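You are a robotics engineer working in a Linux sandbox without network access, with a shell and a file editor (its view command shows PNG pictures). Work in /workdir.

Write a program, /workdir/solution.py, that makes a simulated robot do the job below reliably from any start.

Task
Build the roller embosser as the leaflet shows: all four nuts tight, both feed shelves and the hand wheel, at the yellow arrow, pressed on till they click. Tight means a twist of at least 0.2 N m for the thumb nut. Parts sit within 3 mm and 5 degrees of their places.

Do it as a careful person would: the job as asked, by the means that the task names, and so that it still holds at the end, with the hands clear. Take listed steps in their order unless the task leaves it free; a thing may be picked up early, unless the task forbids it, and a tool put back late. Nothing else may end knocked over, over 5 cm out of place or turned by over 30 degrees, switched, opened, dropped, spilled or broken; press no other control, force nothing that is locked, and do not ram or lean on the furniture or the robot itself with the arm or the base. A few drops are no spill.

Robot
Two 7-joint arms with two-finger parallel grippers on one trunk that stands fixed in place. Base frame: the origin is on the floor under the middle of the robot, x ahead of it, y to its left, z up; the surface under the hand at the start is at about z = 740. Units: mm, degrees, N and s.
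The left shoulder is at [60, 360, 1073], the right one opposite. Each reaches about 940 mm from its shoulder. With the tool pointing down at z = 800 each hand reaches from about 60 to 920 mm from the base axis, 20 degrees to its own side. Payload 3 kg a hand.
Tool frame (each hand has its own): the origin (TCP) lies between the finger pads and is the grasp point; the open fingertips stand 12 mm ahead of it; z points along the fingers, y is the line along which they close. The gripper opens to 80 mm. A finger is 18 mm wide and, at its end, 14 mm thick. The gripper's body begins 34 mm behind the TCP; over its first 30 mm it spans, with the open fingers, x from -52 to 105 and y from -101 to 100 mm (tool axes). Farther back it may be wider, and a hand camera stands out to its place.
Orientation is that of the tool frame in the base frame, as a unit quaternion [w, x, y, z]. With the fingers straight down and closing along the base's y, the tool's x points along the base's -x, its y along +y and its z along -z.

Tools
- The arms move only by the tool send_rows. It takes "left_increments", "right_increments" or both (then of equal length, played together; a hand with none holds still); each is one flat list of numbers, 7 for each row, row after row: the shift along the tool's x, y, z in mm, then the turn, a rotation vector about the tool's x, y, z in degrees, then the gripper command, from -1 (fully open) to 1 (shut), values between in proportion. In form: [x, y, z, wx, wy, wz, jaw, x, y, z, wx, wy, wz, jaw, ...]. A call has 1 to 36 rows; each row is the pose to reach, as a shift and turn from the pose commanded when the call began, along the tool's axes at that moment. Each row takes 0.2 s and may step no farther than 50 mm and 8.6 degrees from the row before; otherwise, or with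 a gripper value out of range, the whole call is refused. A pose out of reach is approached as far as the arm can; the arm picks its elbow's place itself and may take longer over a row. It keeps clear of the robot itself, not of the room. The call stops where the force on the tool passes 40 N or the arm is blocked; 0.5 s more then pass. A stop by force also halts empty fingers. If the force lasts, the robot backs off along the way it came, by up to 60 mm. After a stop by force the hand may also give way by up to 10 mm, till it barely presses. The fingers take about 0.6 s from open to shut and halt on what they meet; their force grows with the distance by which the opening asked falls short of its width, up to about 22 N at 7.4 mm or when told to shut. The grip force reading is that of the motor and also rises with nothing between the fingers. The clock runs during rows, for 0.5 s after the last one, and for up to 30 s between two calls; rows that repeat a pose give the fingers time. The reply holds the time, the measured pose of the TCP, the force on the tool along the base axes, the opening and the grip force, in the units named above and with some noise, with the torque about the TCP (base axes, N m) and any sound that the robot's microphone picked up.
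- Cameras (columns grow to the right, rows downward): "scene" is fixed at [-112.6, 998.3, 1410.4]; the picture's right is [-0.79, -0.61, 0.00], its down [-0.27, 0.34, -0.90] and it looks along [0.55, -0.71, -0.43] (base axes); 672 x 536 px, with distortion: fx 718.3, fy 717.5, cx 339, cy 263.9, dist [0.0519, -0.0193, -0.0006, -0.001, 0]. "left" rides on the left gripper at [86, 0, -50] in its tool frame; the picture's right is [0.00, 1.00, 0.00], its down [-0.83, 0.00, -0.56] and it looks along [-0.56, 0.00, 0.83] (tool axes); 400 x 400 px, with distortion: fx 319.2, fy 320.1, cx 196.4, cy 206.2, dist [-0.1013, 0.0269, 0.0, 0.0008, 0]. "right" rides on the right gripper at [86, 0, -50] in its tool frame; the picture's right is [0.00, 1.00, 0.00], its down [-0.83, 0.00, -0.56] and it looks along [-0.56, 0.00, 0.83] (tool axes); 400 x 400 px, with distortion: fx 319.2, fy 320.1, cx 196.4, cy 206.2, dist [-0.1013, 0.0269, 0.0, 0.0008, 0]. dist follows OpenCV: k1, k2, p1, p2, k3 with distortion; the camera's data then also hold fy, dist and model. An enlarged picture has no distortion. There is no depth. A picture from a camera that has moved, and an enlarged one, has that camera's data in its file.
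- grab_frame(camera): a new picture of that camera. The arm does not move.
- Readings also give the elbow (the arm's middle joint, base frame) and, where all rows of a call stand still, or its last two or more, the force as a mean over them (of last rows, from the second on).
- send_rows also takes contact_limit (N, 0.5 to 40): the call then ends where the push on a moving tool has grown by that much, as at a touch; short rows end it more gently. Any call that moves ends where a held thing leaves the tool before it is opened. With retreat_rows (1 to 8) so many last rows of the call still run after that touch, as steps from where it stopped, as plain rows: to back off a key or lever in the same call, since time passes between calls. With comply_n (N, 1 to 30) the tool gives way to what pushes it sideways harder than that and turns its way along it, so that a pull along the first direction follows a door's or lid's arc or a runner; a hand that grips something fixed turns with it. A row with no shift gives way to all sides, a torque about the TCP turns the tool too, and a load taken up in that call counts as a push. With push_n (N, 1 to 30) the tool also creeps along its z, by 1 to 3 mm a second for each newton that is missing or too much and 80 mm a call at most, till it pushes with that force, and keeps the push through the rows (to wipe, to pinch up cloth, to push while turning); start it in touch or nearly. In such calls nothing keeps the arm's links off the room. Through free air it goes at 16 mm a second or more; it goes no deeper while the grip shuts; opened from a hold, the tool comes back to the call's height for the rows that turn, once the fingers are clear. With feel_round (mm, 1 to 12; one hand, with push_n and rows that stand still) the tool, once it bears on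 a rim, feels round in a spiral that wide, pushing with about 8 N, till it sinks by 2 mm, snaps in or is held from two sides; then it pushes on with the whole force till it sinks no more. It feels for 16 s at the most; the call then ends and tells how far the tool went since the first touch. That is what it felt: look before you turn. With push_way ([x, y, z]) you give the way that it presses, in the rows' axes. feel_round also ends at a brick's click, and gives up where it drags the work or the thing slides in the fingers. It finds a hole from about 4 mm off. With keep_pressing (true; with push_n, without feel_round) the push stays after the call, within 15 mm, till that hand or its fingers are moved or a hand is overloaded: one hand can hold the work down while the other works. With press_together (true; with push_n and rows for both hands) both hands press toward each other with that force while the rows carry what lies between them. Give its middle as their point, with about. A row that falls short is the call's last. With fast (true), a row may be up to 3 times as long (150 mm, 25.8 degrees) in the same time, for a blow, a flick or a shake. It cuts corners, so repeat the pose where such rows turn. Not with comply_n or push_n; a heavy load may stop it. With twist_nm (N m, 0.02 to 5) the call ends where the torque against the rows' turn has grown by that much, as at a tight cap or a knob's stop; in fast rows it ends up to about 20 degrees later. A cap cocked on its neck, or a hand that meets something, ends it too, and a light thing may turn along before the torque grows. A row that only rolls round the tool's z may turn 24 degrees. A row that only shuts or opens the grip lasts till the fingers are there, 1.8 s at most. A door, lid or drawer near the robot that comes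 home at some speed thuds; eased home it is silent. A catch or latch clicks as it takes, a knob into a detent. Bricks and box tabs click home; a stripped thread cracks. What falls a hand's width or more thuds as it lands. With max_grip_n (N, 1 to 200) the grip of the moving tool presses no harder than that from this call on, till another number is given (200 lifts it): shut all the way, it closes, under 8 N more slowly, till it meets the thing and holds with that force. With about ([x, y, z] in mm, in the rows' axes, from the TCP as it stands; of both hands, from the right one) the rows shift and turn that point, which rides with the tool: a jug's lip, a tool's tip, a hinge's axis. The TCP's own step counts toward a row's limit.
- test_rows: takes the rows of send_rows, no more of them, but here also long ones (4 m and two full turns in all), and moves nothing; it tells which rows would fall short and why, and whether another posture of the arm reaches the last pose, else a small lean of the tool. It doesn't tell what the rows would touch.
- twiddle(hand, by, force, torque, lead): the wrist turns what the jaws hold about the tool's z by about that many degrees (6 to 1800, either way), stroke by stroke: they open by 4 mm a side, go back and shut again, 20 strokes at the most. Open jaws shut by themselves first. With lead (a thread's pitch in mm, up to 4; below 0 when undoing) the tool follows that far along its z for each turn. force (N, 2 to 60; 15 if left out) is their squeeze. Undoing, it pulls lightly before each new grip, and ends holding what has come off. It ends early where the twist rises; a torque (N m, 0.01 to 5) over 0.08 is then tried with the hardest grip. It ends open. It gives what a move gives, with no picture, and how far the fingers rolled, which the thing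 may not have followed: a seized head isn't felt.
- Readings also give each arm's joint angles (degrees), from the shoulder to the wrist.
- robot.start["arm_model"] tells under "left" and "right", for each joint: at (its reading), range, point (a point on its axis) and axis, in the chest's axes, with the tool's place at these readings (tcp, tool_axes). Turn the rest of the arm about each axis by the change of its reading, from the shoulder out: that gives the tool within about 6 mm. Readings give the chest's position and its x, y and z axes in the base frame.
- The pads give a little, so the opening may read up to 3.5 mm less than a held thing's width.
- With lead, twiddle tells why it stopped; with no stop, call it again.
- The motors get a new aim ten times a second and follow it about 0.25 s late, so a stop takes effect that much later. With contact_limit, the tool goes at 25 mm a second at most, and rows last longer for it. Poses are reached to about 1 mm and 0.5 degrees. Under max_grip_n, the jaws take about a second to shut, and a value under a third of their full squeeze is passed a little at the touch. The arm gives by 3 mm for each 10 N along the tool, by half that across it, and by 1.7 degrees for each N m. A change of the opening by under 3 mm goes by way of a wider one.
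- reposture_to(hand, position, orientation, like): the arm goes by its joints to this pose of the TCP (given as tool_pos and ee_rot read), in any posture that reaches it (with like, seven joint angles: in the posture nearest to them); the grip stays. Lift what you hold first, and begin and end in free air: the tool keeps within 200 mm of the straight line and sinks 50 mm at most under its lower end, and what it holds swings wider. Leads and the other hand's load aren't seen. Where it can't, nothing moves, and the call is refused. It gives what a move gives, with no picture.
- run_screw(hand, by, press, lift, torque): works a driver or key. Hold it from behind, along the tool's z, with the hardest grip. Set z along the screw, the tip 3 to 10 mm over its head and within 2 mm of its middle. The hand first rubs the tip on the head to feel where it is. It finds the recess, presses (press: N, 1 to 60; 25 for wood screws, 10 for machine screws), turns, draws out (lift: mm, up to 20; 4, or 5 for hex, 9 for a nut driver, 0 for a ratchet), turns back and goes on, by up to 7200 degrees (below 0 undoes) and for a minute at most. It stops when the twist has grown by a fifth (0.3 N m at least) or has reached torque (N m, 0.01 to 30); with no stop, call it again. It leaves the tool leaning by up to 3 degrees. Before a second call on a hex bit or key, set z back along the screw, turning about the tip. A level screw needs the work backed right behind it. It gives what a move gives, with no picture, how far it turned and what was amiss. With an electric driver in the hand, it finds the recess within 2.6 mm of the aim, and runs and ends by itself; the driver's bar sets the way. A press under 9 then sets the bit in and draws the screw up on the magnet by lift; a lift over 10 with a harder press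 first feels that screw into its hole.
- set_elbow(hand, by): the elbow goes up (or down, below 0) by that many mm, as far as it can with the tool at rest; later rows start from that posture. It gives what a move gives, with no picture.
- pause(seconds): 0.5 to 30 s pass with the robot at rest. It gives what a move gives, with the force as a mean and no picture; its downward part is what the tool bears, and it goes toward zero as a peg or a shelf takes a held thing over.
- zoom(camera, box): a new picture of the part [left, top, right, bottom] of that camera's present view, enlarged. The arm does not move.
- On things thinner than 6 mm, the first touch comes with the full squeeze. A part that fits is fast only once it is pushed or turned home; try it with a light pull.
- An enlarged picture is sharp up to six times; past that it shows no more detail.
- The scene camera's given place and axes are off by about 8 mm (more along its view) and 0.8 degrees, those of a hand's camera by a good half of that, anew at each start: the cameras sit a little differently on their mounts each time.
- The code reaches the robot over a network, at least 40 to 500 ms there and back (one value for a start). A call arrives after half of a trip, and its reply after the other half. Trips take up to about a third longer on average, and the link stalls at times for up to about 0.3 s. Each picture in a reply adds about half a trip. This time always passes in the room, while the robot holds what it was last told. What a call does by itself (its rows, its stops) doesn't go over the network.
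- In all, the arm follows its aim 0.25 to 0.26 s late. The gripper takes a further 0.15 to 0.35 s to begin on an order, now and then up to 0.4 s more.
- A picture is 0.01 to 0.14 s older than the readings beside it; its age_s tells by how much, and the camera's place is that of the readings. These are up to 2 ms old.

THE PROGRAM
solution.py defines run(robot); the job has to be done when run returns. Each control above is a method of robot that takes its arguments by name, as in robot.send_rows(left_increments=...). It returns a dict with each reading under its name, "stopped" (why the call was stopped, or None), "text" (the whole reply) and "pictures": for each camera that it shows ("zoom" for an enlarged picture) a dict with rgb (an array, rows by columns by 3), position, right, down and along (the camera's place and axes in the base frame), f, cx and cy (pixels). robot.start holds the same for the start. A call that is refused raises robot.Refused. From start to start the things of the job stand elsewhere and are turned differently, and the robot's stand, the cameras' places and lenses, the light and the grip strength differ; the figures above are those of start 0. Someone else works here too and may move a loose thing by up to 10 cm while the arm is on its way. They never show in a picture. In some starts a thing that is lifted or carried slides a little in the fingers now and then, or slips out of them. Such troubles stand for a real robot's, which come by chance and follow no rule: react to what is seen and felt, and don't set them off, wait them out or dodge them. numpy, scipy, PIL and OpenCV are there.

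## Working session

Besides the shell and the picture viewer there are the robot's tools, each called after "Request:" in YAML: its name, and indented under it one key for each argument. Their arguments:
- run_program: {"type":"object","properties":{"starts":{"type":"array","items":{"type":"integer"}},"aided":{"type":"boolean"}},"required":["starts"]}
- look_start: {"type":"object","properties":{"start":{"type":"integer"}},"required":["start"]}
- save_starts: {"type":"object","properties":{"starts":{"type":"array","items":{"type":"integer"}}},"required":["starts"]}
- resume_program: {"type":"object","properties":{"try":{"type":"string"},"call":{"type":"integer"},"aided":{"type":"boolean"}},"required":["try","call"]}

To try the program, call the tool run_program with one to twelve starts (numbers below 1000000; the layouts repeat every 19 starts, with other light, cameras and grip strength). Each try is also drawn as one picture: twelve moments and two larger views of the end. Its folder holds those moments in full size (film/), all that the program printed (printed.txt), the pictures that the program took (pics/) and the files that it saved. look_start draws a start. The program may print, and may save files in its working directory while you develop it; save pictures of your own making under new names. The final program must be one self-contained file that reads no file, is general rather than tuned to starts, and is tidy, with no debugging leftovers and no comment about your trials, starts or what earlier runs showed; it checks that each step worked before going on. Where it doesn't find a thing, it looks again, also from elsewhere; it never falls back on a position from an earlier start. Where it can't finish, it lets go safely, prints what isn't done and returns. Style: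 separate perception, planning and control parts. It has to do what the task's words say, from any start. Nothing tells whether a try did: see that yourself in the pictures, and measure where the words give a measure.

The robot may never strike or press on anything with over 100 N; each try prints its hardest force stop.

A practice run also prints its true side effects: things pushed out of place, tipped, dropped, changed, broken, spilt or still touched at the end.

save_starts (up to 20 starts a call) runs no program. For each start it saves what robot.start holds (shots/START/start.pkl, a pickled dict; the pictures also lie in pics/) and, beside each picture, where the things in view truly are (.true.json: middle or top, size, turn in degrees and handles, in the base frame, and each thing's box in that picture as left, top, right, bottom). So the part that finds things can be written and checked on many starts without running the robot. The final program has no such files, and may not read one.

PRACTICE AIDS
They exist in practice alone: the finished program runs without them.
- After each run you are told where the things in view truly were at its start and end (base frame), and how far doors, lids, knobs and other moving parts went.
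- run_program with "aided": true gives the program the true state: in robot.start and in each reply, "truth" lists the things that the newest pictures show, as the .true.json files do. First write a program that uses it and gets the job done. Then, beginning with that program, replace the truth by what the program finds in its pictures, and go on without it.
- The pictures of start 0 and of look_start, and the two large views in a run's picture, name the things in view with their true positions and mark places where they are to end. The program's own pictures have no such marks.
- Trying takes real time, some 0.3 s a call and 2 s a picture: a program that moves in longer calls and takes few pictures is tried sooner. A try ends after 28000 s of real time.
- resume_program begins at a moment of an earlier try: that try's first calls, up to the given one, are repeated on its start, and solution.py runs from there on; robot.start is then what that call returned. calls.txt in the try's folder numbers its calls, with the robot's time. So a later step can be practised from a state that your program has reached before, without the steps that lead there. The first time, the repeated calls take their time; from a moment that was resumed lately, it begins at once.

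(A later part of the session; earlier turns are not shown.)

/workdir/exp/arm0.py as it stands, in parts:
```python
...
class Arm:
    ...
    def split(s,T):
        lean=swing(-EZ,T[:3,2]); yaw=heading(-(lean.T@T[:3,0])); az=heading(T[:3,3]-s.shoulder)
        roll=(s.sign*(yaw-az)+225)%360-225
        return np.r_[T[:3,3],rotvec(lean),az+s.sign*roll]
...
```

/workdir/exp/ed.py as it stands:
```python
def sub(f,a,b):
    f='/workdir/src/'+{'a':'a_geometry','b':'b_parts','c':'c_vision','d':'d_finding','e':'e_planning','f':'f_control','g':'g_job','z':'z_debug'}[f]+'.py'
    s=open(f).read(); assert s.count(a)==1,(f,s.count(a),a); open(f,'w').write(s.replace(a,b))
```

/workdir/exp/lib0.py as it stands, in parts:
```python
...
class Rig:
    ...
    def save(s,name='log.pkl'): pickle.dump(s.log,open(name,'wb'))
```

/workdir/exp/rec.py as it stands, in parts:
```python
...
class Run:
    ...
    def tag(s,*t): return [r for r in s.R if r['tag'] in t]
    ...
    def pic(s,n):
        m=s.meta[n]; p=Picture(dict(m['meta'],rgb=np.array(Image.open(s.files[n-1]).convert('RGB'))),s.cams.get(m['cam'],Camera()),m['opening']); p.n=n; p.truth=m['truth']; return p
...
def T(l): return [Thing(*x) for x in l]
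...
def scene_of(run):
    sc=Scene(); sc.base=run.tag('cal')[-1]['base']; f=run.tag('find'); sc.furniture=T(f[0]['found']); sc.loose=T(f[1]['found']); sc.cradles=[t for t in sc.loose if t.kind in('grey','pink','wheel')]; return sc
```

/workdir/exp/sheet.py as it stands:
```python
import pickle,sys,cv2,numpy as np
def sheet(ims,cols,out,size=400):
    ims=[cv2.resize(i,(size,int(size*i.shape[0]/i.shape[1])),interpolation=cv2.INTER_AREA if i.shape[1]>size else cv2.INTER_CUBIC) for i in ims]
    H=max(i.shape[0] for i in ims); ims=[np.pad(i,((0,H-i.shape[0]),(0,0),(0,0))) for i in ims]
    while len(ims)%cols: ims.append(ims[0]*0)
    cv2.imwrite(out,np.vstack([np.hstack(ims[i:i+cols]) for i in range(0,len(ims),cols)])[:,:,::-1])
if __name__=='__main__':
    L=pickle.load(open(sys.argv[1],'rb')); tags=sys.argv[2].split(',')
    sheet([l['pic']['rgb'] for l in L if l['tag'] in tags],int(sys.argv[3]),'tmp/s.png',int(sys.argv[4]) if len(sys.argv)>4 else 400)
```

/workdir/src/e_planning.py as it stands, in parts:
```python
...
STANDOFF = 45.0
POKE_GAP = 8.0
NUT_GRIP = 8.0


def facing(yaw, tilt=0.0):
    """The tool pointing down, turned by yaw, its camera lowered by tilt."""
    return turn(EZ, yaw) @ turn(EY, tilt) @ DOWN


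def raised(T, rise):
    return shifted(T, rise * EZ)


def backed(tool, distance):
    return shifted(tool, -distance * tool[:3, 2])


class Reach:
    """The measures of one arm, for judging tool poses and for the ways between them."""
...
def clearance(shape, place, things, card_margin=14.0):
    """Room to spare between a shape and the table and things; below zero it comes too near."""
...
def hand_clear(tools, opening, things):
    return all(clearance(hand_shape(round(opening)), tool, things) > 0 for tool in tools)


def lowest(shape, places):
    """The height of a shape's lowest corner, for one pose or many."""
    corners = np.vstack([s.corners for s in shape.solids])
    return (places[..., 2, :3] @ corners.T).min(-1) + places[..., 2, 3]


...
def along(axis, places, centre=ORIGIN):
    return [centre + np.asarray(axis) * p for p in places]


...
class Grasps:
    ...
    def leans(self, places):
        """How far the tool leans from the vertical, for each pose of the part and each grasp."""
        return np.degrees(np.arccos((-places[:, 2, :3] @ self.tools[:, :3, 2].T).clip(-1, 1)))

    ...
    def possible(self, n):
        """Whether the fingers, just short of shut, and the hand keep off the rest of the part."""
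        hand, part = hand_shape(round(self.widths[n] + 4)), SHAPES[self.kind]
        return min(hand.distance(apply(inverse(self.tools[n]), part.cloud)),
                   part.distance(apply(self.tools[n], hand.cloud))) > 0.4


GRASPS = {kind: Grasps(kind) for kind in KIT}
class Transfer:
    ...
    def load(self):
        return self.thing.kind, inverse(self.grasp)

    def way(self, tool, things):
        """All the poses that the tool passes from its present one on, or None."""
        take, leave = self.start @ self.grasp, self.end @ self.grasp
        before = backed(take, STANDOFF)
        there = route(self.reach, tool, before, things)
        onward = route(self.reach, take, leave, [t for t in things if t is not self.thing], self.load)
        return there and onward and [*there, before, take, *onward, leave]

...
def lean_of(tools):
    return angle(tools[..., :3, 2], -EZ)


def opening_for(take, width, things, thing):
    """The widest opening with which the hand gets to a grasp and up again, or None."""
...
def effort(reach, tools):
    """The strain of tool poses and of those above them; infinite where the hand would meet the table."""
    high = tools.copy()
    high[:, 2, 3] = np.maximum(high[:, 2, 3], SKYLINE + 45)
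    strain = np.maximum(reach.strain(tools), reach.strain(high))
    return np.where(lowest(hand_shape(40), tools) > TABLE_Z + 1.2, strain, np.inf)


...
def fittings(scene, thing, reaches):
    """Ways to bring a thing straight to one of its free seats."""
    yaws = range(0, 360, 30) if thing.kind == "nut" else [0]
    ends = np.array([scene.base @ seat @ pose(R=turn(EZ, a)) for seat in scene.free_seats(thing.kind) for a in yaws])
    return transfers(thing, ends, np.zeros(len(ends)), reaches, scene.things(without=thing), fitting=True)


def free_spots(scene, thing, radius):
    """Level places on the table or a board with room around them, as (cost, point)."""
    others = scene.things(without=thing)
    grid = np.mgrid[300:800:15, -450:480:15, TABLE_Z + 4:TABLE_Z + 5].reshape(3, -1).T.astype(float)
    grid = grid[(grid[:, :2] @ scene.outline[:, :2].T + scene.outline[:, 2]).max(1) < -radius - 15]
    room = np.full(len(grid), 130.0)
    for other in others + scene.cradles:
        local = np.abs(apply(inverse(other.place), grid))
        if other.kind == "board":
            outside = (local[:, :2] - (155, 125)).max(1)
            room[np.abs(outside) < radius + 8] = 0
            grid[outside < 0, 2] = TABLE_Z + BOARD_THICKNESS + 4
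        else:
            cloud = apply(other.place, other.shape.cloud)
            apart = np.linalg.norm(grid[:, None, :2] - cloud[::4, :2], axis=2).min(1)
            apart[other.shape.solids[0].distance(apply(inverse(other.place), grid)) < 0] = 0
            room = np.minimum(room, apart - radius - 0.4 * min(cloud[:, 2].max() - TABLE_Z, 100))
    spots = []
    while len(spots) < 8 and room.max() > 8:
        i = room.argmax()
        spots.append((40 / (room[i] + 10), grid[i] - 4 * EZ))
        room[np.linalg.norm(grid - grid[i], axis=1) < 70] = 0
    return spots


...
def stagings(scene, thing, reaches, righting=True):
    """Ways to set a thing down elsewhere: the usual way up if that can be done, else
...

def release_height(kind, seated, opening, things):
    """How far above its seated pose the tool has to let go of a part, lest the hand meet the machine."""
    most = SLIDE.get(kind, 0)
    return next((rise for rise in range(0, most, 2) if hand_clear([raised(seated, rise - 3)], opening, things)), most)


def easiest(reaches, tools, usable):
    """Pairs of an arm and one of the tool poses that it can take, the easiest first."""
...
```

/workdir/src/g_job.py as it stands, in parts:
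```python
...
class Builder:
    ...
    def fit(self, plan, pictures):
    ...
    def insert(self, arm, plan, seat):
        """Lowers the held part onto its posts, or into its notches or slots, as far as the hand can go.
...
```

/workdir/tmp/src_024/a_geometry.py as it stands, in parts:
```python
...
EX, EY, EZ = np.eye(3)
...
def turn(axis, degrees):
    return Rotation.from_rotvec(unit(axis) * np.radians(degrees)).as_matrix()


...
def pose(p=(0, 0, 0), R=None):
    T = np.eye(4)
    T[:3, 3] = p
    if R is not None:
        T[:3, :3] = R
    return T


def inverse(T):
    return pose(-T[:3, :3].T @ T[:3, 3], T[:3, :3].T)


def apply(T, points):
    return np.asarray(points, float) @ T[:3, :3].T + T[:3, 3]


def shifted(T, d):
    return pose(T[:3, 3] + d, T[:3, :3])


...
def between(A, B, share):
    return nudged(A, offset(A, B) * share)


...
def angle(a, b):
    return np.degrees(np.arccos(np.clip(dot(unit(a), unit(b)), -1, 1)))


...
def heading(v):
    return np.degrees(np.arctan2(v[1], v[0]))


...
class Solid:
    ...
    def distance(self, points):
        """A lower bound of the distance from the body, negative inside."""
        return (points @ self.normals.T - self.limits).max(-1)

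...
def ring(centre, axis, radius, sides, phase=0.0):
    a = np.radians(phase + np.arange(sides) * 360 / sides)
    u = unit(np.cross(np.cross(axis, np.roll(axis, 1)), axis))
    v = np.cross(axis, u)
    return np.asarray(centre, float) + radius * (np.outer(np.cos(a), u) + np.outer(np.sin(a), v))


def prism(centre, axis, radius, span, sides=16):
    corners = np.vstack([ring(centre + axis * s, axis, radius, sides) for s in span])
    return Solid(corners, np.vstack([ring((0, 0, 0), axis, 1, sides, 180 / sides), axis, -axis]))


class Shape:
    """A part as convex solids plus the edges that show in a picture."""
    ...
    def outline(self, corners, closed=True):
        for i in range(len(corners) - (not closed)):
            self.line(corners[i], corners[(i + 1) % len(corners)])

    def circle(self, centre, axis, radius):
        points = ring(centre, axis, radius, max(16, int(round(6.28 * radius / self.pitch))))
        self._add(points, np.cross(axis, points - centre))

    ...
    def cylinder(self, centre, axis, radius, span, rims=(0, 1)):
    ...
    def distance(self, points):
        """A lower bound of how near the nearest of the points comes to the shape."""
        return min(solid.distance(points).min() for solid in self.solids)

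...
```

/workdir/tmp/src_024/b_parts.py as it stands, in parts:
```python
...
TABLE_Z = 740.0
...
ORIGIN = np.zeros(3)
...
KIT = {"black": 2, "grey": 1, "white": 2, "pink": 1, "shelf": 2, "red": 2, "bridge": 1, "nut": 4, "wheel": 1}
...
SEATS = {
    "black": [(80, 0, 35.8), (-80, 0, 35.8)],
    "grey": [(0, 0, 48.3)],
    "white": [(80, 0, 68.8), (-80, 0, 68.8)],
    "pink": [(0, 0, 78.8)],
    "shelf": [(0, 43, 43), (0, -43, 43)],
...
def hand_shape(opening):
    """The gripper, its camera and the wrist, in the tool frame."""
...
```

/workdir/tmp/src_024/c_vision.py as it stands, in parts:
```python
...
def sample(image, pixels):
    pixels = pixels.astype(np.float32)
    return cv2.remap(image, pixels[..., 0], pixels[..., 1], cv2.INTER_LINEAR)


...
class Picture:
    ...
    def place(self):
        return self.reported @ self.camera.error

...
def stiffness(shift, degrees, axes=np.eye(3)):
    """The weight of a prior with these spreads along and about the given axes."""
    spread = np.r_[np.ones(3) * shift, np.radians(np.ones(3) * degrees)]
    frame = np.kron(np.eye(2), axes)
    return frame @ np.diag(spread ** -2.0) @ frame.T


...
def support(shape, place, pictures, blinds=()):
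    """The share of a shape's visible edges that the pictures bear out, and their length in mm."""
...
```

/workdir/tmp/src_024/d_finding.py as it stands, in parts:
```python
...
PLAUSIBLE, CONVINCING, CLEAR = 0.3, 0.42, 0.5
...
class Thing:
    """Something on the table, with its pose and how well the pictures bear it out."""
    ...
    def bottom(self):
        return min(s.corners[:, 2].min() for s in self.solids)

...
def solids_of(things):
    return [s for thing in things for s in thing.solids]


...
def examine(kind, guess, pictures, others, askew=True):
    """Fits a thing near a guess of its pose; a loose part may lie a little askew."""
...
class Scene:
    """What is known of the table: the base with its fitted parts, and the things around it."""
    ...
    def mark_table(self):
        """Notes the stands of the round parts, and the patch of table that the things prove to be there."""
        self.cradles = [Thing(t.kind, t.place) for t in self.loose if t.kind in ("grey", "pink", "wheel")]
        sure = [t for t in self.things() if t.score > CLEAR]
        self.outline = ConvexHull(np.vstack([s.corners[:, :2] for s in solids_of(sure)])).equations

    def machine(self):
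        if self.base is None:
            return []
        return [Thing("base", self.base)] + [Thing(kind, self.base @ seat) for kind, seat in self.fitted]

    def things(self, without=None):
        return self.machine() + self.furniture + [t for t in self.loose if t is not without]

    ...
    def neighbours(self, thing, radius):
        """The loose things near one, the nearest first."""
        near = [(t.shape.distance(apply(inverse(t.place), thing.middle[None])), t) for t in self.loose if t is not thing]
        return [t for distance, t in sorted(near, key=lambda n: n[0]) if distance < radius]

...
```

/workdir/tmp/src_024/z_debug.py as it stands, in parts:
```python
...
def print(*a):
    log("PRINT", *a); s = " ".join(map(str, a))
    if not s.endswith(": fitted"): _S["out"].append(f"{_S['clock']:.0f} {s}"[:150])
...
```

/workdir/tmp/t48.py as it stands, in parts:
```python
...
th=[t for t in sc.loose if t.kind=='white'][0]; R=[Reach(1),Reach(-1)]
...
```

View /workdir/tmp/o.png

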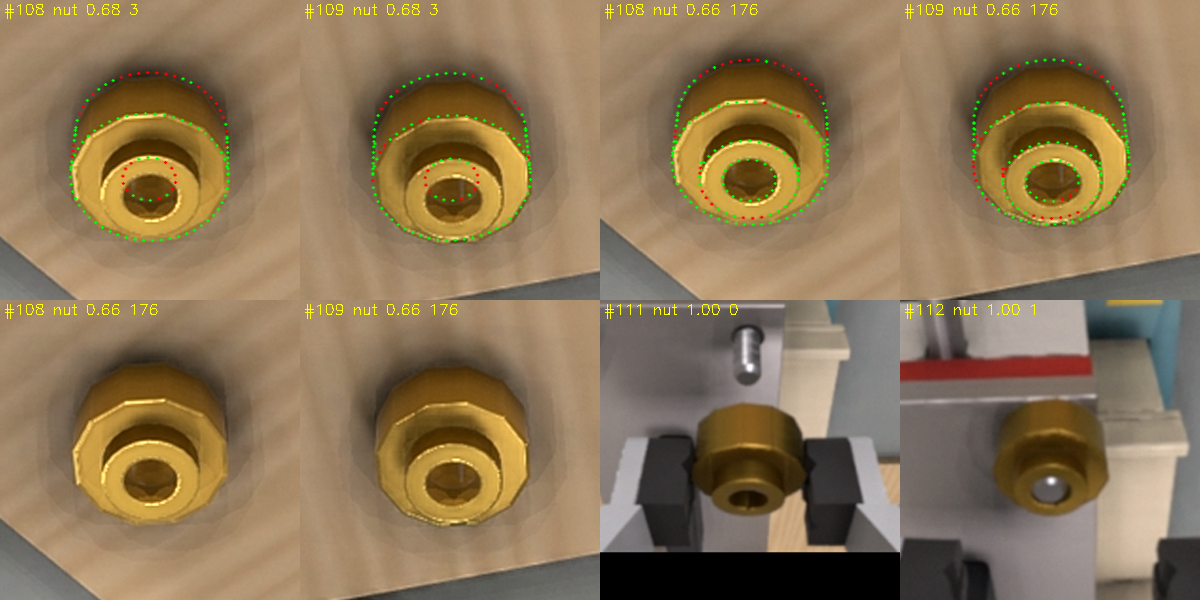

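```bash
cd /workdir; cat > tmp/nutset.py <<'E'
import sys,glob,pickle; sys.path.insert(0,'exp')
from rec import *
out=[]
for d in sorted(glob.glob('runs/02[0-5]_*')+glob.glob('runs/019_*')):
    try: r=Run(d.split('/')[1])
    except Exception as e: print(d,e); continue
    for a in r.tag('again'):
        if a['kind']!='nut' or not a['pics']: continue
        tr=[t for n in a['pics'] for t in r.meta[n]['truth'] if 'nut' in t['name'] and 'centre' in t]
        if not tr: continue
        t=min(tr,key=lambda t:np.linalg.norm(np.array(t['centre'])-a['old'][:3,3]))
        dist=np.linalg.norm(np.array(t['centre'])-a['old'][:3,3])
        if dist>25: continue
        out.append((d.split('/')[1],a['pics'],t['centre'],t.get('tilt'),None if a['place'] is None else round(float(angle(a['place'][:3,2],EZ))),a['score'] and round(a['score'],2)))
pickle.dump(out,open('tmp/nutset.pkl','wb'))
print(len(out))
for o in out:
    if o[3]>8 or (o[4] or 0)>8: print(o)
E
python tmp/nutset.py
```

```text
218
('020_start19', [99, 100], [621.0, 77.0, 752.0], 56, 58, 0.52)
('020_start19', [107, 108], [554.0, 241.0, 760.0], 90, 92, 0.54)
('020_start19', [115, 116], [748.0, 115.0, 751.0], 48, 48, 0.59)
('020_start21', [112, 113], [650.0, 160.0, 749.0], 10, 11, 0.77)
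('020_start25', [104, 105], [695.0, 67.0, 752.0], 90, 93, 0.61)
('020_start25', [107, 108], [539.0, 226.0, 760.0], 90, 92, 0.57)
('020_start28', [101, 102], [476.0, 116.0, 752.0], 90, 90, 0.61)
('020_start28', [104, 105], [467.0, 285.0, 760.0], 90, 91, 0.54)
('020_start29', [110, 111], [631.0, 27.0, 751.0], 45, 44, 0.65)
('020_start30', [115, 116], [528.0, 14.0, 752.0], 90, 92, 0.57)
('020_start30', [118, 119], [361.0, 181.0, 760.0], 90, 89, 0.52)
('020_start31', [105, 106], [754.0, 92.0, 752.0], 90, 90, 0.54)
('020_start31', [108, 109], [660.0, 256.0, 760.0], 90, 91, 0.58)
('020_start33', [107, 108], [456.0, 67.0, 752.0], 90, 91, 0.61)
('020_start33', [110, 111], [358.0, 241.0, 760.0], 90, 90, 0.49)
('023_start27', [111, 112], [668.0, 117.0, 752.0], 90, 91, 0.56)
('023_start27', [114, 115], [675.0, 299.0, 760.0], 90, 91, 0.5)
('023_start32', [97, 98], [799.0, 59.0, 751.0], 48, 49, 0.6)
('024_start28', [110, 111], [476.0, 116.0, 752.0], 90, 91, 0.61)
('024_start28', [113, 114], [464.0, 285.0, 760.0], 90, 91, 0.56)
('024_start30', [197, 198], [633.0, 24.0, 752.0], 90, 91, 0.54)
('024_start30', [211, 212], [528.0, 14.0, 752.0], 90, 92, 0.6)
('024_start30', [214, 215], [528.0, 194.0, 760.0], 90, 89, 0.59)
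('024_start30', [235, 236], [468.0, 167.0, 760.0], 90, 90, 0.59)
('024_start33', [101, 102], [456.0, 67.0, 752.0], 90, 91, 0.61)
('024_start33', [104, 105], [526.0, 226.0, 760.0], 90, 91, 0.55)
('024_start34', [116, 117], [754.0, 77.0, 751.0], 50, 55, 0.53)
('025_start38', [96, 97], [748.0, 115.0, 751.0], 48, 49, 0.6)
('025_start38', [104, 105], [621.0, 77.0, 752.0], 56, 74, 0.39)
('025_start38', [109, 110], [621.0, 77.0, 752.0], 56, 58, 0.52)
('025_start38', [112, 113], [647.0, 225.0, 760.0], 90, 91, 0.51)
('025_start40', [107, 108], [650.0, 160.0, 749.0], 10, 11, 0.79)
('025_start44', [100, 101], [695.0, 67.0, 752.0], 90, 92, 0.51)
('025_start44', [103, 104], [615.0, 241.0, 760.0], 90, 93, 0.54)
('025_start47', [104, 105], [476.0, 116.0, 752.0], 90, 92, 0.61)
('025_start47', [106, 107], [476.0, 116.0, 752.0], 90, 92, 0.61)
('025_start47', [108, 109], [506.0, 169.0, 756.0], 180, 3, 0.68)
('025_start47', [115, 116], [476.0, 116.0, 752.0], 90, 93, 0.64)
('025_start47', [117, 118], [476.0, 116.0, 752.0], 90, 92, 0.62)
('025_start47', [119, 120], [476.0, 116.0, 752.0], 90, 92, 0.6)
('025_start47', [121, 122], [476.0, 116.0, 752.0], 90, 92, 0.58)
('025_start47', [123, 124], [476.0, 116.0, 752.0], 90, 92, 0.6)
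('025_start47', [126, 127], [476.0, 116.0, 752.0], 90, 92, 0.62)
('025_start47', [128, 129], [476.0, 116.0, 752.0], 90, 92, 0.63)
('025_start47', [130, 131], [476.0, 116.0, 752.0], 90, 92, 0.61)
('025_start47', [133, 134], [313.0, 284.0, 760.0], 90, 91, 0.61)
('025_start47', [136, 137], [313.0, 283.0, 760.0], 90, 91, 0.65)
('025_start50', [109, 110], [754.0, 92.0, 752.0], 90, 93, 0.55)
('025_start50', [112, 113], [662.0, 257.0, 760.0], 90, 93, 0.55)
```

```bash
cd /workdir; cat > tmp/nutfit.py <<'E'
import sys,glob,pickle; sys.path.insert(0,'exp')
from rec import *
S=pickle.load(open('tmp/nutset.pkl','rb'))
import random; random.seed(1)
S=[s for s in S if s[3]>8]+random.sample([s for s in S if s[3]<=8],40)
D=[]; runs={}
for name,pics,c,t,_,_ in S:
    r=runs.get(name) or runs.setdefault(name,Run(name))
    a=[x for x in r.tag('again') if x['pics']==pics][0]
    D.append((name,pics,c,t,a,[(r.meta[n],np.array(Image.open(r.files[n-1]).convert('RGB')),r.cams[r.meta[n]['cam']]) for n in pics]))
pickle.dump(D,open('tmp/nutdata.pkl','wb'))
E
python tmp/nutfit.py; ls -la tmp/nutdata.pkl
cat > tmp/nutfit2.py <<'E'
import sys,glob,pickle; sys.path.insert(0,'exp')
from rec import *
D=pickle.load(open('tmp/nutdata.pkl','rb'))
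def P(d): return [Picture(dict(m['meta'],rgb=rgb),cam,m['opening']) for m,rgb,cam in d[5]]
def shape(R=12.8,split=-4,r=8,h=4.3,top=8,bot=-8):
    s = Shape(1.5)
    s.solids.append(prism(ORIGIN, EZ, 13, (split, top), 12))
    s.cylinder(ORIGIN, EZ, R, (split, top)); s.solids.pop()
    s.cylinder(ORIGIN, EZ, r, (bot, split), rims=(0,))
    s.circle(EZ * top, EZ, h); s.circle(EZ * bot, EZ, h)
    return s
if __name__=='__main__':
  sub=[d for d in D if d[3]>30][::2]+[d for d in D if d[3]==180]+[d for d in D if d[3]<5][:10]
  data=[(P(d),d[4]['place'] if d[3]!=180 else pose((506.3,168,755),turn(EY,180)),d[3]) for d in sub]
  def ev(**k):
    s=shape(**k); v=np.array([fit(s,T0,ps,stiffness(3,5),(2,1.2,.8,.5,.4))[1] for ps,T0,t in data]); t=np.array([x[2] for x in data])
    return v.mean(),v[t==180].mean(),v[(t>30)&(t<170)].mean(),v[t<5].mean()
  best=dict(R=12.8,split=-4,r=8,h=4.3,top=8,bot=-8); b=ev(**best); print(best,np.round(b,3))
  for key,vals in (('split',(-3,-2.5,-2,-1.5)),('r',(7,7.3,7.6)),('R',(12.4,12.6)),('h',(4.1,4.5)),('top',(7.5,8.5)),('bot',(-7.5,-8.5)),('split',(-3,-2.5,-2,-1.5))):
    for v in vals:
        c=dict(best,**{key:v}); e=ev(**c); print(key,v,np.round(e,3))
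        if e[0]>b[0]: b,nb=e,c; best=c
  print(best,b)
E
time python tmp/nutfit2.py
```

```text
-rw-r--r-- 1 agent agent 86356603 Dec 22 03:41 tmp/nutdata.pkl
{'R': 12.8, 'split': -4, 'r': 8, 'h': 4.3, 'top': 8, 'bot': -8} [0.661 0.624 0.648 0.698]
split -3 [0.76  0.709 0.761 0.769]
split -2.5 [0.746 0.725 0.732 0.781]
split -2 [0.7   0.723 0.665 0.773]
split -1.5 [0.66  0.704 0.618 0.748]
r 7 [0.723 0.629 0.711 0.769]
r 7.3 [0.739 0.667 0.732 0.769]
r 7.6 [0.753 0.703 0.751 0.769]
R 12.4 [0.796 0.802 0.782 0.826]
R 12.6 [0.794 0.774 0.78  0.829]
h 4.1 [0.793 0.792 0.784 0.812]
h 4.5 [0.789 0.799 0.773 0.823]
top 7.5 [0.761 0.799 0.739 0.803]
top 8.5 [0.761 0.792 0.726 0.833]
bot -7.5 [0.771 0.784 0.746 0.826]
bot -8.5 [0.76  0.804 0.727 0.826]
split -3 [0.796 0.802 0.782 0.826]
split -2.5 [0.757 0.801 0.733 0.801]
split -2 [0.695 0.775 0.656 0.77 ]
split -1.5 [0.653 0.726 0.611 0.737]
{'R': 12.4, 'split': -3, 'r': 8, 'h': 4.3, 'top': 8, 'bot': -8} (np.float64(0.7955133287863211), np.float64(0.8020009115140297), np.float64(0.781727986738429), np.float64(0.825922098950931))
real	0m17.305s
user	0m16.374s
sys	0m1.129s
```

```bash
cd /workdir; cp -r src tmp/src_025; python - <<'E'
import sys; sys.path.insert(0,'exp')
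from ed import sub
sub('b','''    s.solids.append(prism(ORIGIN, EZ, 13, (-4, 8), 12))
    s.cylinder(ORIGIN, EZ, 12.8, (-4, 8))
    s.solids.pop()
    s.cylinder(ORIGIN, EZ, 8, (-8, -4), rims=(0,))
''','''    s.cylinder(ORIGIN, EZ, 12.5, (-3, 8))
    s.solids = [prism(ORIGIN, EZ, 12.8, (-3, 8), 12)]
    s.cylinder(ORIGIN, EZ, 8, (-8, -3), rims=(0,))
''')
E
cat > tmp/nutsel.py <<'E'
import sys,glob,pickle; sys.path.insert(0,'exp')
from rec import *
D=pickle.load(open('tmp/nutdata.pkl','rb'))
def P(d): return [Picture(dict(m['meta'],rgb=rgb),cam,m['opening']) for m,rgb,cam in d[5]]
out=[]
for d in D[int(sys.argv[1])::2]:
    ps=P(d); a=d[4]; oth=T(a['others'])
    f=[examine('nut',a['old'],ps,oth),examine('nut',a['place'],ps,oth)]
    best=max(f,key=lambda t:t.score)
    f.append(examine('nut',best.place@pose((0,0,5),turn(EX,180)),ps,oth,False))
    for tilt, yaw in [(0, 0), (180, 0), *itertools.product((25, 52, 90, 128), range(0, 360, 30))]:
        f.append(examine('nut', pose(best.middle, turn(EZ, yaw) @ turn(EY, tilt)), ps, oth, False))
    blinds=[s for s in solids_of(oth) if s.distance(best.middle)<120]
    out.append((d[0],d[1],d[2],d[3],[(t.place,t.score,t.evidence,t.bottom(),*support(t.shape,t.place,ps,blinds)) for t in f]))
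pickle.dump(out,open(f'tmp/nutsel{sys.argv[1]}.pkl','wb'))
E
(python tmp/nutsel.py 0 & python tmp/nutsel.py 1; wait)
cat > tmp/nutsel2.py <<'E'
import sys,pickle; sys.path.insert(0,'exp')
from rec import *
O=sum((pickle.load(open(f'tmp/nutsel{i}.pkl','rb')) for i in (0,1)),[])
crit={'score':lambda h:h[1],'evid':lambda h:h[2],'s*sqrtL':lambda h:h[1]*h[5]**.5,'(s-.4)L':lambda h:(h[4]-.4)*h[5],'(s-.5)L':lambda h:(h[4]-.5)*h[5]}
for k,f in crit.items():
    m=[]
    for name,pics,c,t,H in O:
        ok=lambda h:abs(angle(h[0][:3,2],EZ)-t)<12 and np.linalg.norm(h[0][:3,3]-c)<3.5
        H=[h for h in H if h[3]>TABLE_Z-4]
        g=max([f(h) for h in H if ok(h)],default=0); b=max([f(h) for h in H if not ok(h) and (abs(angle(h[0][:3,2],EZ)-t)>20)],default=0)
        m.append((round(b/max(g,1e-9),2),name[4:],t))
    m.sort(reverse=True); print(k,m[:8])
print([(o[3],round(max(h[1] for h in o[4]),2)) for o in O])
E
python tmp/nutsel2.py
```

```text
score [(1.01, 'start47', 180), (0.65, 'start47', 90), (0.64, 'start7', 0), (0.64, 'start29', 45), (0.63, 'start47', 90), (0.63, 'start40', 0), (0.63, 'start38', 56), (0.63, 'start33', 0)]
evid [(0.69, 'start47', 180), (0.69, 'start1', 0), (0.68, 'start1', 0), (0.68, 'start1', 0), (0.67, 'start26', 0), (0.67, 'start1', 0), (0.66, 'start33', 0), (0.65, 'start40', 0)]
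s*sqrtL [(0.86, 'start47', 180), (0.74, 'start29', 45), (0.73, 'start7', 0), (0.72, 'start26', 0), (0.72, 'start1', 0), (0.72, 'start1', 0), (0.72, 'start1', 0), (0.71, 'start5', 0)]
(s-.4)L [(0.59, 'start47', 180), (0.59, 'start1', 0), (0.58, 'start1', 0), (0.57, 'start1', 0), (0.57, 'start1', 0), (0.56, 'start26', 0), (0.55, 'start33', 0), (0.53, 'start40', 0)]
(s-.5)L [(0.55, 'start47', 180), (0.42, 'start1', 0), (0.4, 'start1', 0), (0.39, 'start1', 0), (0.39, 'start1', 0), (0.36, 'start26', 0), (0.34, 'start35', 0), (0.34, 'start33', 0)]
[(56, 0.64), (48, 0.71), (90, 0.77), (90, 0.71), (45, 0.72), (90, 0.72), (90, 0.76), (90, 0.57), (90, 0.59), (90, 0.74), (90, 0.65), (90, 0.73), (90, 0.7), (50, 0.65), (56, 0.73), (90, 0.72), (90, 0.6), (90, 0.69), (180, 0.74), (90, 0.68), (90, 0.62), (90, 0.69), (90, 0.68), (90, 0.75), (90, 0.69), (0, 0.85), (0, 0.85), (0, 0.75), (0, 0.91), (0, 0.85), (0, 0.86), (0, 0.74), (0, 0.83), (0, 0.81), (0, 0.76), (0, 0.91), (0, 0.87), (0, 0.88), (0, 0.74), (0, 0.88), (0, 0.9), (0, 0.84), (0, 0.87), (0, 0.88), (0, 0.85), (90, 0.71), (10, 0.83), (90, 0.73), (90, 0.7), (90, 0.66), (90, 0.61), (90, 0.73), (90, 0.62), (48, 0.74), (90, 0.71), (90, 0.75), (90, 0.73), (90, 0.7), (48, 0.72), (56, 0.71), (10, 0.87), (90, 0.69), (90, 0.67), (90, 0.72), (90, 0.65), (90, 0.65), (90, 0.71), (90, 0.74), (90, 0.67), (0, 0.89), (0, 0.75), (0, 0.87), (0, 0.76), (0, 0.85), (0, 0.7), (0, 0.88), (0, 0.84), (0, 0.76), (0, 0.85), (0, 0.75), (0, 0.88), (0, 0.82), (0, 0.87), (0, 0.81), (0, 0.87), (0, 0.79), (0, 0.87), (0, 0.89), (0, 0.8)]
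```

```bash
cd /workdir; python - <<'E'
import sys; sys.path.insert(0,'exp')
from ed import sub
sub('d','''    best = max(found, key=lambda t: t.score)
    if kind == "nut" and (best.score < 0.7 or best.place[2, 2] < 0.95):
        for tilt, yaw in [(0, 0), (180, 0), *itertools.product((25, 52, 90, 128), range(0, 360, 30))]:
            found.append(examine(kind, pose(best.middle, turn(EZ, yaw) @ turn(EY, tilt)), pictures, others, False))
    return max(found, key=lambda t: t.score * (t.bottom() > TABLE_Z - 4))
''','''    best = max(found, key=lambda t: t.score)
    if kind == "nut":
        guesses = [best.place @ pose(5 * EZ, turn(EX, 180))]
        if best.score < 0.78 or best.place[2, 2] < 0.95:
            ways = [(0, 0), (180, 0), *itertools.product((25, 52, 90, 128), range(0, 360, 30))]
            guesses += [pose(best.middle, turn(EZ, yaw) @ turn(EY, tilt)) for tilt, yaw in ways]
        found += [examine(kind, guess, pictures, others, False) for guess in guesses]
    # A nut's outline is much the same either way up: only its collar tells, by the edges that it adds.
    return max(found, key=lambda t: (t.bottom() > TABLE_Z - 4, t.evidence if kind == "nut" else t.score))
''')
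E
cat tmp/t48.py; cat > tmp/t47b.py <<'E'
import sys,time; sys.path.insert(0,'exp')
from rec import *
import e_planning as E
r=Run('025_start47'); N=r.tag('noplan'); print([round(n['clock']) for n in N])
def scene(n):
    sc=Scene(); sc.base=n['base']; sc.fitted=n['fitted']; sc.furniture=T(n['furniture']); sc.loose=T(n['loose']); sc.cradles=T(n['cradles'])
    f=r.tag('find'); sure=[t for t in T(f[0]['found'])+T(f[1]['found']) if t.score>CLEAR]
    sc.outline=ConvexHull(np.vstack([s.corners[:, :2] for s in solids_of(sure)])).equations
    return sc
if __name__=='__main__':
  for n in N[1:8:2]:
    sc=scene(n); th=min(sc.loose,key=lambda t:np.linalg.norm(t.middle[:2]-(476,116)))
    print(round(n['clock']),apply(inverse(sc.base),th.middle).round(1),(th.place[:3,2]@sc.base[:3,:3]).round(2),[ (t.kind,t.middle.round()) for t in sc.neighbours(th,140)])
    g=GRASPS['nut']; things=sc.things(without=th); starts=th.place@g.symmetries; L=g.leans(starts); t=time.time()
    ok=[]
    for i,m in zip(*np.nonzero(L<70)):
        if i%4: continue
        tool=starts[i]@g.tools[m]
        if lowest(hand_shape(40),tool)>TABLE_Z+1.2 and g.possible(m) and hand_clear([tool],g.widths[m]+8,things):
            ok.append((int(g.widths[m]),int(L[i,m]),opening_for(tool,g.widths[m],things,Thing('nut',starts[i])),[round(float(effort(R,tool[None])[0]),1) for R in (Reach(1),Reach(-1))]))
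    print(time.time()-t,ok)
E
python tmp/t47b.py
```

```text
import sys; sys.path.insert(0,'exp')
from rec import *
r=Run('025_start48'); n=r.tag('noplan')[-1]
sc=Scene(); sc.base=n['base']; sc.fitted=n['fitted']; sc.furniture=T(n['furniture']); sc.loose=T(n['loose']); sc.mark_table(); sc.cradles=T(n['cradles'])
th=[t for t in sc.loose if t.kind=='white'][0]; R=[Reach(1),Reach(-1)]
lf=[t for t in sc.furniture if t.kind=='leaflet'][0]; print(lf.place.round(1), apply(inverse(lf.place),th.middle), [s.corners.round() for s in lf.shape.solids])
print([ (t.kind,t.middle.round()) for t in sc.neighbours(th,140)])
p=r.pic(65); Image.fromarray(np.hstack([p.rgb,r.pic(52).rgb])).save('tmp/v.png')
sc2=copy.copy(sc); sc2.furniture=[t for t in sc.furniture if t is not lf]
p=next(fittings(sc2,th,R),None); print(p and (p.reach.sign,(p.start@p.grasp).round(1)))
[460, 910, 1707, 1707, 1753, 1753, 2236, 2236, 2282, 2282, 2328, 2328, 2375, 2375, 2421, 2502, 2502, 2549, 2549, 2595, 2701, 2761]
910 [-112.7   34.9   14.2] [ 0.19  0.33 -0.92] [('nut', array([448., 174., 755.])), ('nut', array([554., 194., 755.])), ('nut', array([322.,  91., 762.]))]
5.214843511581421 []
1707 [-112.6   36.1   11.5] [ 1.    0.03 -0.04] [('nut', array([506., 168., 754.]))]
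13.67942190170288 []
1753 [-112.2   36.2   11.1] [ 1.    0.03 -0.04] [('nut', array([506., 168., 754.]))]
13.137656688690186 []
2236 [-113.5   36.5   11.1] [ 1.    0.03 -0.04] []
11.515140295028687 []
```

```bash
cd /workdir; python - <<'E'
import sys; sys.path.insert(0,'exp')
from ed import sub
sub('e','''def release_height(''','''def open_ways(scene, thing):
    """Level directions in which a thing can slide to where the hand has more room, the best first."""
    others = scene.things(without=thing)

    def headroom(shift):
        point = thing.middle + shift + 45 * EZ
        return min(t.shape.distance(apply(inverse(t.place), point[None])) for t in others if t.kind != "board")

    def leeway(shift):
        return clearance(thing.shape, shifted(thing.place, shift + 4 * EZ), others + scene.cradles, card_margin=0)

    ways = [way for way in ring(ORIGIN, EZ, 1, 24) if scene.inset(thing.middle + SHOVE * way) > 20]
    ways = [way for way in ways if min(leeway(d * way) for d in (8, 20, 35, SHOVE)) > min(leeway(ORIGIN), 0) - 1.5]
    ways = [way for way in ways if headroom(SHOVE * way) > headroom(ORIGIN) + 8]
    return sorted(ways, key=lambda way: -headroom(SHOVE * way))


def shoves(scene, thing, reaches, way, opening):
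    """Tool poses in which one fingertip stands just behind a thing, to push it along a direction."""
    side, finger = np.cross(EZ, way), hand_shape(opening).solids[0]
    spots = apply(thing.place, thing.shape.cloud) - thing.middle
    tools = []
    for share, tilt, yaw, flip in itertools.product((0, 0.35, -0.35, 0.7, -0.7), (0, -15, 15, -30), range(0, 360, 30), (0, 180)):
        R = facing(heading(way) + yaw, tilt)
        tip = finger.corners @ turn(EZ, flip).T @ R.T
        aside = share * np.abs(spots @ side).max()
        rear = (spots @ way)[np.abs(spots @ side - aside) < 14].min()
        across = way * (rear - POKE_GAP - (tip @ way).max()) + side * (aside - tip.mean(0) @ side)
        tools.append(pose((*(thing.middle + across)[:2], max(thing.bottom(), TABLE_Z) + 3 - tip[:, 2].min()), R))

    def usable(tool):
        end = shifted(tool, (POKE_GAP + SHOVE) * way)
        ahead = [between(tool, end, share) for share in (0.3, 0.6)] + [raised(end, rise) for rise in (0, 30, 70)]
        return (hand_clear([raised(tool, rise) for rise in (0, 20, 50, 90)], opening, scene.things())
                and hand_clear(ahead, opening, scene.things(without=thing)))

    return easiest(reaches, tools, usable)


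def release_height(''')
sub('e','POKE_GAP = 8.0\n','POKE_GAP = 8.0\nSHOVE = 45.0\n')
sub('e','grid = grid[(grid[:, :2] @ scene.outline[:, :2].T + scene.outline[:, 2]).max(1) < -radius - 15]','grid = grid[scene.inset(grid) > radius + 15]')
sub('d','''    def machine(self):''','''    def inset(self, points):
        """How far points lie inside the patch of table that is known to be there."""
        return -(points[..., :2] @ self.outline[:, :2].T + self.outline[:, 2]).max(-1)

    def machine(self):''')
E
cat > tmp/tshove.py <<'E'
import sys,time; sys.path.insert(0,'exp')
from rec import *
def scene(r,n):
    sc=Scene(); sc.base=n['base']; sc.fitted=n['fitted']; sc.furniture=T(n['furniture']); sc.loose=T(n['loose']); sc.cradles=T(n['cradles'])
    f=r.tag('find'); sure=[t for t in T(f[0]['found'])+T(f[1]['found'])+sc.machine()[:1] if t.score>CLEAR]
    sc.outline=ConvexHull(np.vstack([s.corners[:, :2] for s in solids_of(sure)])).equations
    return sc
R=[Reach(1),Reach(-1)]
if __name__=='__main__':
 for name,k,p in (('025_start47',3,(476,116)),('025_start48',-1,(774,132))):
  r=Run(name); sc=scene(r,r.tag('noplan')[k]); th=min(sc.loose,key=lambda t:np.linalg.norm(t.middle[:2]-p))
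  t=time.time(); W=open_ways(sc,th); print(name,th.kind,th.middle.round(),round(heading(th.place[:3,0])),'inset',sc.inset(th.middle),[round(heading(w)) for w in W],time.time()-t)
  for w in W[:6]:
    for op in (0,80):
        t=time.time(); o=next(shoves(sc,th,R,w,op),None); print(' ',round(heading(w)),op,o and (o[0].sign,o[1][:3,3].round(),round(heading(-o[1][:3,0])),round(lean_of(o[1]))),round(time.time()-t,1))
E
python tmp/tshove.py; python tmp/t48.py
```

```text
025_start47 nut [476. 115. 752.] -88 inset 244.66621527443456 [0, 15, 165] 0.27753186225891113
  0 0 (1, array([440., 122., 758.]), -90, 30) 11.2
  0 80 (-1, array([495., 119., 757.]), 90, 15) 1.9
  15 0 None 12.1
  15 80 None 12.3
  165 0 None 11.8
  165 80 None 12.4
025_start48 white [774. 132. 755.] 69 inset 104.85280226242264 [90, 105, 75, 120, 60, 135, 45, 150, 30, 165, 180, 15] 0.12896490097045898
  90 0 None 2.1
  90 80 None 2.2
  105 0 None 1.9
  105 80 None 2.2
  75 0 None 2.5
  75 80 None 2.5
  120 0 None 1.7
  120 80 None 1.9
  60 0 None 2.6
  60 80 None 2.8
  135 0 None 1.2
  135 80 None 1.4
[[   1.    -0.     0.   745.8]
 [   0.     1.    -0.  -101.2]
 [  -0.     0.     1.   740.5]
 [   0.     0.     0.     1. ]] [ 37.39571806 231.59502664  14.59517952] [array([[  -2.,  208.,    0.],
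       [ 191.,  208.,    0.],
       [ 191.,  208.,  267.],
       [ 152.,  208.,  267.],
       [  -2., -208.,    0.],
       [ 191., -208.,    0.],
       [ 191., -208.,  267.],
       [ 152., -208.,  267.]])]
[('nut', array([651., 140., 755.]))]
(1, array([[-9.000e-01,  4.000e-01,  1.000e-01,  7.739e+02],
       [ 4.000e-01,  9.000e-01, -0.000e+00,  1.318e+02],
       [-1.000e-01, -0.000e+00, -1.000e+00,  7.621e+02],
       [ 0.000e+00,  0.000e+00,  0.000e+00,  1.000e+00]]))
```

```bash
cd /workdir; sed -i 's/for w in W\[:6\]:/for w in (W[6:] if k<0 else []):/' tmp/tshove.py; python tmp/tshove.py; python - <<'E'
import sys; sys.path.insert(0,'exp')
from rec import *
r=Run('025_start48')
Image.fromarray(np.hstack([cv2.resize(r.pic(n).rgb,(600,600)) for n in (65,64)])).save('tmp/v.png')
E
```

```text
025_start47 nut [476. 115. 752.] -88 inset 244.66621527443456 [0, 15, 165] 0.3041226863861084
025_start48 white [774. 132. 755.] 69 inset 104.85280226242264 [90, 105, 75, 120, 60, 135, 45, 150, 30, 165, 180, 15] 0.17435956001281738
  45 0 None 3.2
  45 80 None 3.3
  150 0 None 1.0
  150 80 None 1.1
  30 0 None 3.4
  30 80 None 3.2
  165 0 None 0.9
  165 80 None 1.1
  180 0 None 1.1
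  180 80 None 1.2
  15 0 (1, array([712., 137., 758.]), -75, 30) 2.3
  15 80 (1, array([765., 151., 758.]), -75, 30) 2.0
```

View /workdir/tmp/v.png

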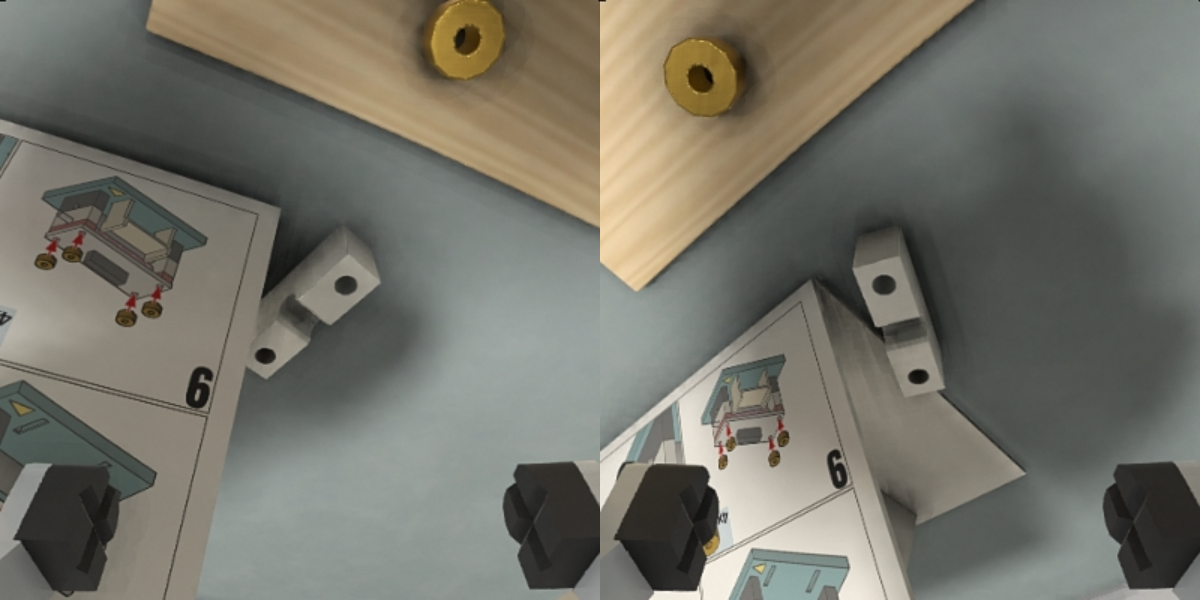

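```bash
cd /workdir; python - <<'E'
import sys; sys.path.insert(0,'exp')
from ed import sub
sub('e','''              (EZ, 36, along(EY, (15, -15)), (5,))],''','''              (EZ, 36, along(EY, (15, -15)), (5,)), (EX, 20, along(EY, (29, -29), 10 * EZ), (5,))],''')
sub('e','''              (EZ, 30, along(EY, (15, -15)), (5,))],''','''              (EZ, 30, along(EY, (15, -15)), (5,)), (EX, 20, along(EY, (29, -29), 7 * EZ), (5,))],''')
sub('e','''            (EZ, 12, [ORIGIN], (5, 9))],''','''            (EZ, 12, [ORIGIN], (5, 9)), (EX, 20, along(EY, (29, -29)), (8.3, 10.5))],''')
E
cat > tmp/t48b.py <<'E'
import sys,time; sys.path.insert(0,'exp'); sys.path.insert(0,'tmp')
from tshove import *
r=Run('025_start48'); sc=scene(r,r.tag('noplan')[-1]); th=min(sc.loose,key=lambda t:np.linalg.norm(t.middle[:2]-(774,132)))
for f in (fittings,stagings):
    t=time.time(); p=next(f(sc,th,R),None); print(p and (p.reach.sign,p.width,p.opening,p.grasp[:3,3].round(),lean_of(p.start@p.grasp),p.end[:3,3]),time.time()-t)
E
python tmp/t48b.py
cat > tmp/mc.py <<'E'
import sys,time,glob; sys.path.insert(0,'exp'); sys.path.insert(0,'tmp')
from rec import *
R=[Reach(1),Reach(-1)]; rng=np.random.default_rng(int(sys.argv[1])); t0=time.time()
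names=[d.split('/')[1] for d in sorted(glob.glob('runs/02[45]_*'))]; S={}
for n in names:
    r=Run(n); sc=scene_of(r); sc.mark_table(); S[n]=sc
ORDER=list(KIT); tries=0
while time.time()-t0<float(sys.argv[2]):
    n=rng.choice(names); sc=copy.copy(S[n]); th=sc.loose[rng.integers(len(sc.loose))]
    if th.kind in('grey','pink','wheel'): continue
    before=ORDER[:ORDER.index(th.kind)]
    sc.fitted=[(k,pose(p)) for k in before for p in SEATS[k]]
    sc.loose=[t for t in sc.loose if t.kind not in before and t is not th]
    a=rng.uniform(0,6.28); d=rng.uniform(30,100); P=pose((*(th.middle[:2]+d*np.array([np.cos(a),np.sin(a)])),0),turn(EZ,rng.uniform(0,360)))
    pts=apply(P,th.shape.cloud); on=[(np.abs(apply(inverse(b.place),pts)[:,:2])<(155,125)).all(1) for b in sc.furniture if b.kind=='board']
    share=np.any(on,axis=0).mean() if on else 0
    if 0<share<0.9: continue
    P[2,3]=TABLE_Z+8*(share>0)-pts[:,2].min()
    others=[t for t in sc.things() if t.kind!='board']
    c=clearance(th.shape,raised(P,60),[],0); 
    near=min(min(t.shape.distance(apply(inverse(t.place),apply(P,th.shape.cloud))),th.shape.distance(apply(inverse(P),apply(t.place,t.shape.cloud)))) for t in others if t.kind in('leaflet','base'))
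    if clearance(th.shape,raised(P,4),others,0)<0: continue
    tries+=1
    if near>30: continue
    new=Thing(th.kind,P); sc.loose.append(new); t=time.time(); res='NONE'
    if next(fittings(sc,new,R),None): res='fit'
    elif next(stagings(sc,new,R),None): res='stage'
    elif any(next(shoves(sc,new,R,w,op),None) for w in open_ways(sc,new)[:24] for op in (80,)): res='shove'
    lf=[t for t in sc.furniture if t.kind=='leaflet']
    print(tries,n,th.kind,round(near),'base',apply(inverse(sc.base),new.middle).round()[:2],'leaf',lf and apply(inverse(lf[0].place),new.middle).round()[:2],round(heading(P[:3,0])),res,round(time.time()-t),flush=True)
E
(python tmp/mc.py 1 420 > tmp/mc1.txt & python tmp/mc.py 2 420 > tmp/mc2.txt; wait); cat tmp/mc[12].txt | awk '{print $(NF-1)}' | sort | uniq -c; tail -qn1 tmp/mc[12].txt; grep -hE 'NONE|shove' tmp/mc[12].txt
```

```text
None 0.7589166164398193
None 3.942856550216675Traceback (most recent call last):
  File "/workdir/tmp/mc.py", line 6, in <module>
    r=Run(n); sc=scene_of(r); sc.mark_table(); S[n]=sc
                 ~~~~~~~~^^^
  File "/workdir/exp/rec.py", line 30, in scene_of
    sc=Scene(); sc.base=run.tag('cal')[-1]['base']; f=run.tag('find'); sc.furniture=T(f[0]['found']); sc.loose=T(f[1]['found']); sc.cradles=[t for t in sc.loose if t.kind in('grey','pink','wheel')]; return sc
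                                                                                                                 ~^^^
IndexError: list index out of range
Traceback (most recent call last):
  File "/workdir/tmp/mc.py", line 6, in <module>
    r=Run(n); sc=scene_of(r); sc.mark_table(); S[n]=sc
                 ~~~~~~~~^^^
  File "/workdir/exp/rec.py", line 30, in scene_of
    sc=Scene(); sc.base=run.tag('cal')[-1]['base']; f=run.tag('find'); sc.furniture=T(f[0]['found']); sc.loose=T(f[1]['found']); sc.cradles=[t for t in sc.loose if t.kind in('grey','pink','wheel')]; return sc
                                                                                                                 ~^^^
IndexError: list index out of range
```

```bash
cd /workdir; cat >> tmp/t48b.py <<'E'
g=GRASPS['white']; things=sc.things(without=th); starts=th.place@g.symmetries; L=g.leans(starts)
lf=[t for t in things if t.kind=='leaflet']; out=[]
for i,m in zip(*np.nonzero(L<60)):
    tool=starts[i]@g.tools[m]
    if lowest(hand_shape(40),tool)>TABLE_Z+1.2 and g.possible(m):
        H=hand_shape(int(g.widths[m]+8)); way=[backed(tool,d) for d in (0,15,30,45)]; way+=[raised(T,x) for T in (tool,way[-1]) for x in (20,50,90)]
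        c=[clearance(H,raised(w,0),lf,0) if lowest(H,w)>TABLE_Z+30 else min(lf[0].shape.distance(apply(inverse(lf[0].place)@w,H.cloud)),H.distance(apply(inverse(w)@lf[0].place,lf[0].shape.cloud))) for w in way]
        out.append((round(min(c),1),round(c[0],1),int(np.argmin(c)),int(g.widths[m]),int(L[i,m]),g.tools[m][:3,3].round(),[round(float(effort(x,tool[None])[0]),1) for x in R]))
out.sort(key=lambda o:-o[0])
for o in out[:8]: print(o)
E
python tmp/t48b.py; sed -i "s/glob.glob('runs\/02\[45\]_\*'))\]/glob.glob('runs\/02[45]_*')) if '42' not in d]/" tmp/mc.py; (python tmp/mc.py 1 420 > tmp/mc1.txt & python tmp/mc.py 2 420 > tmp/mc2.txt; wait); cat tmp/mc[12].txt | awk '{print $(NF-1)}' | sort | uniq -c; tail -qn1 tmp/mc[12].txt; grep -hE 'NONE|shove' tmp/mc[12].txt
```

```text
None 0.70245361328125
None 4.1806299686431885
(np.float64(3.8), np.float64(3.8), 0, 20, 55, array([ 0., 33., 10.]), [inf, inf])
(np.float64(3.8), np.float64(3.8), 0, 20, 55, array([  0., -33.,  10.]), [inf, inf])
(np.float64(3.7), np.float64(3.7), 0, 20, 50, array([ 0., 33., 10.]), [inf, inf])
(np.float64(3.7), np.float64(3.7), 0, 20, 50, array([  0., -33.,  10.]), [inf, inf])
(np.float64(3.4), np.float64(3.4), 0, 20, 45, array([ 0., 33., 11.]), [inf, inf])
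(np.float64(3.4), np.float64(3.4), 0, 20, 40, array([ 0., 32., 11.]), [4.1, inf])
(np.float64(3.4), np.float64(3.4), 0, 20, 35, array([ 0., 32., 11.]), [2.3, inf])
(np.float64(3.4), np.float64(3.4), 0, 20, 35, array([ 0., 32., 11.]), [4.7, inf])
      7 NONE
     25 fit
      4 shove
     10 stage
243 024_start36 nut 17 base [ -59. -105.] leaf [-112.  -17.] -167 fit 39
197 025_start44 nut 7 base [298. 107.] leaf [-20. 173.] 159 NONE 36
2 025_start46 red 16 base [-179.  247.] leaf [ 32. 265.] 163 shove 9
10 025_start43 nut 8 base [-12. 194.] leaf [-22.  41.] 99 NONE 107
83 024_start28 red 23 base [  97. -115.] leaf [-342. -108.] -165 shove 19
93 025_start48 nut 0 base [-147. -261.] leaf [-12. 179.] 132 NONE 74
159 024_start36 nut 4 base [ -93. -199.] leaf [-17. -48.] -95 NONE 71
27 024_start30 red 18 base [-189.  239.] leaf [ 48. 263.] -31 shove 14
67 024_start30 nut 9 base [-150.  213.] leaf [ 15. 230.] -118 NONE 92
121 025_start41 nut 5 base [-41. 205.] leaf [-18.  83.] 48 NONE 87
148 025_start39 black 5 base [110. 201.] leaf [-30. -77.] 158 shove 27
189 025_start50 nut 7 base [-105.  210.] leaf [-21. 168.] 178 NONE 61
197 025_start44 nut 7 base [298. 107.] leaf [-20. 173.] 159 NONE 36
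```

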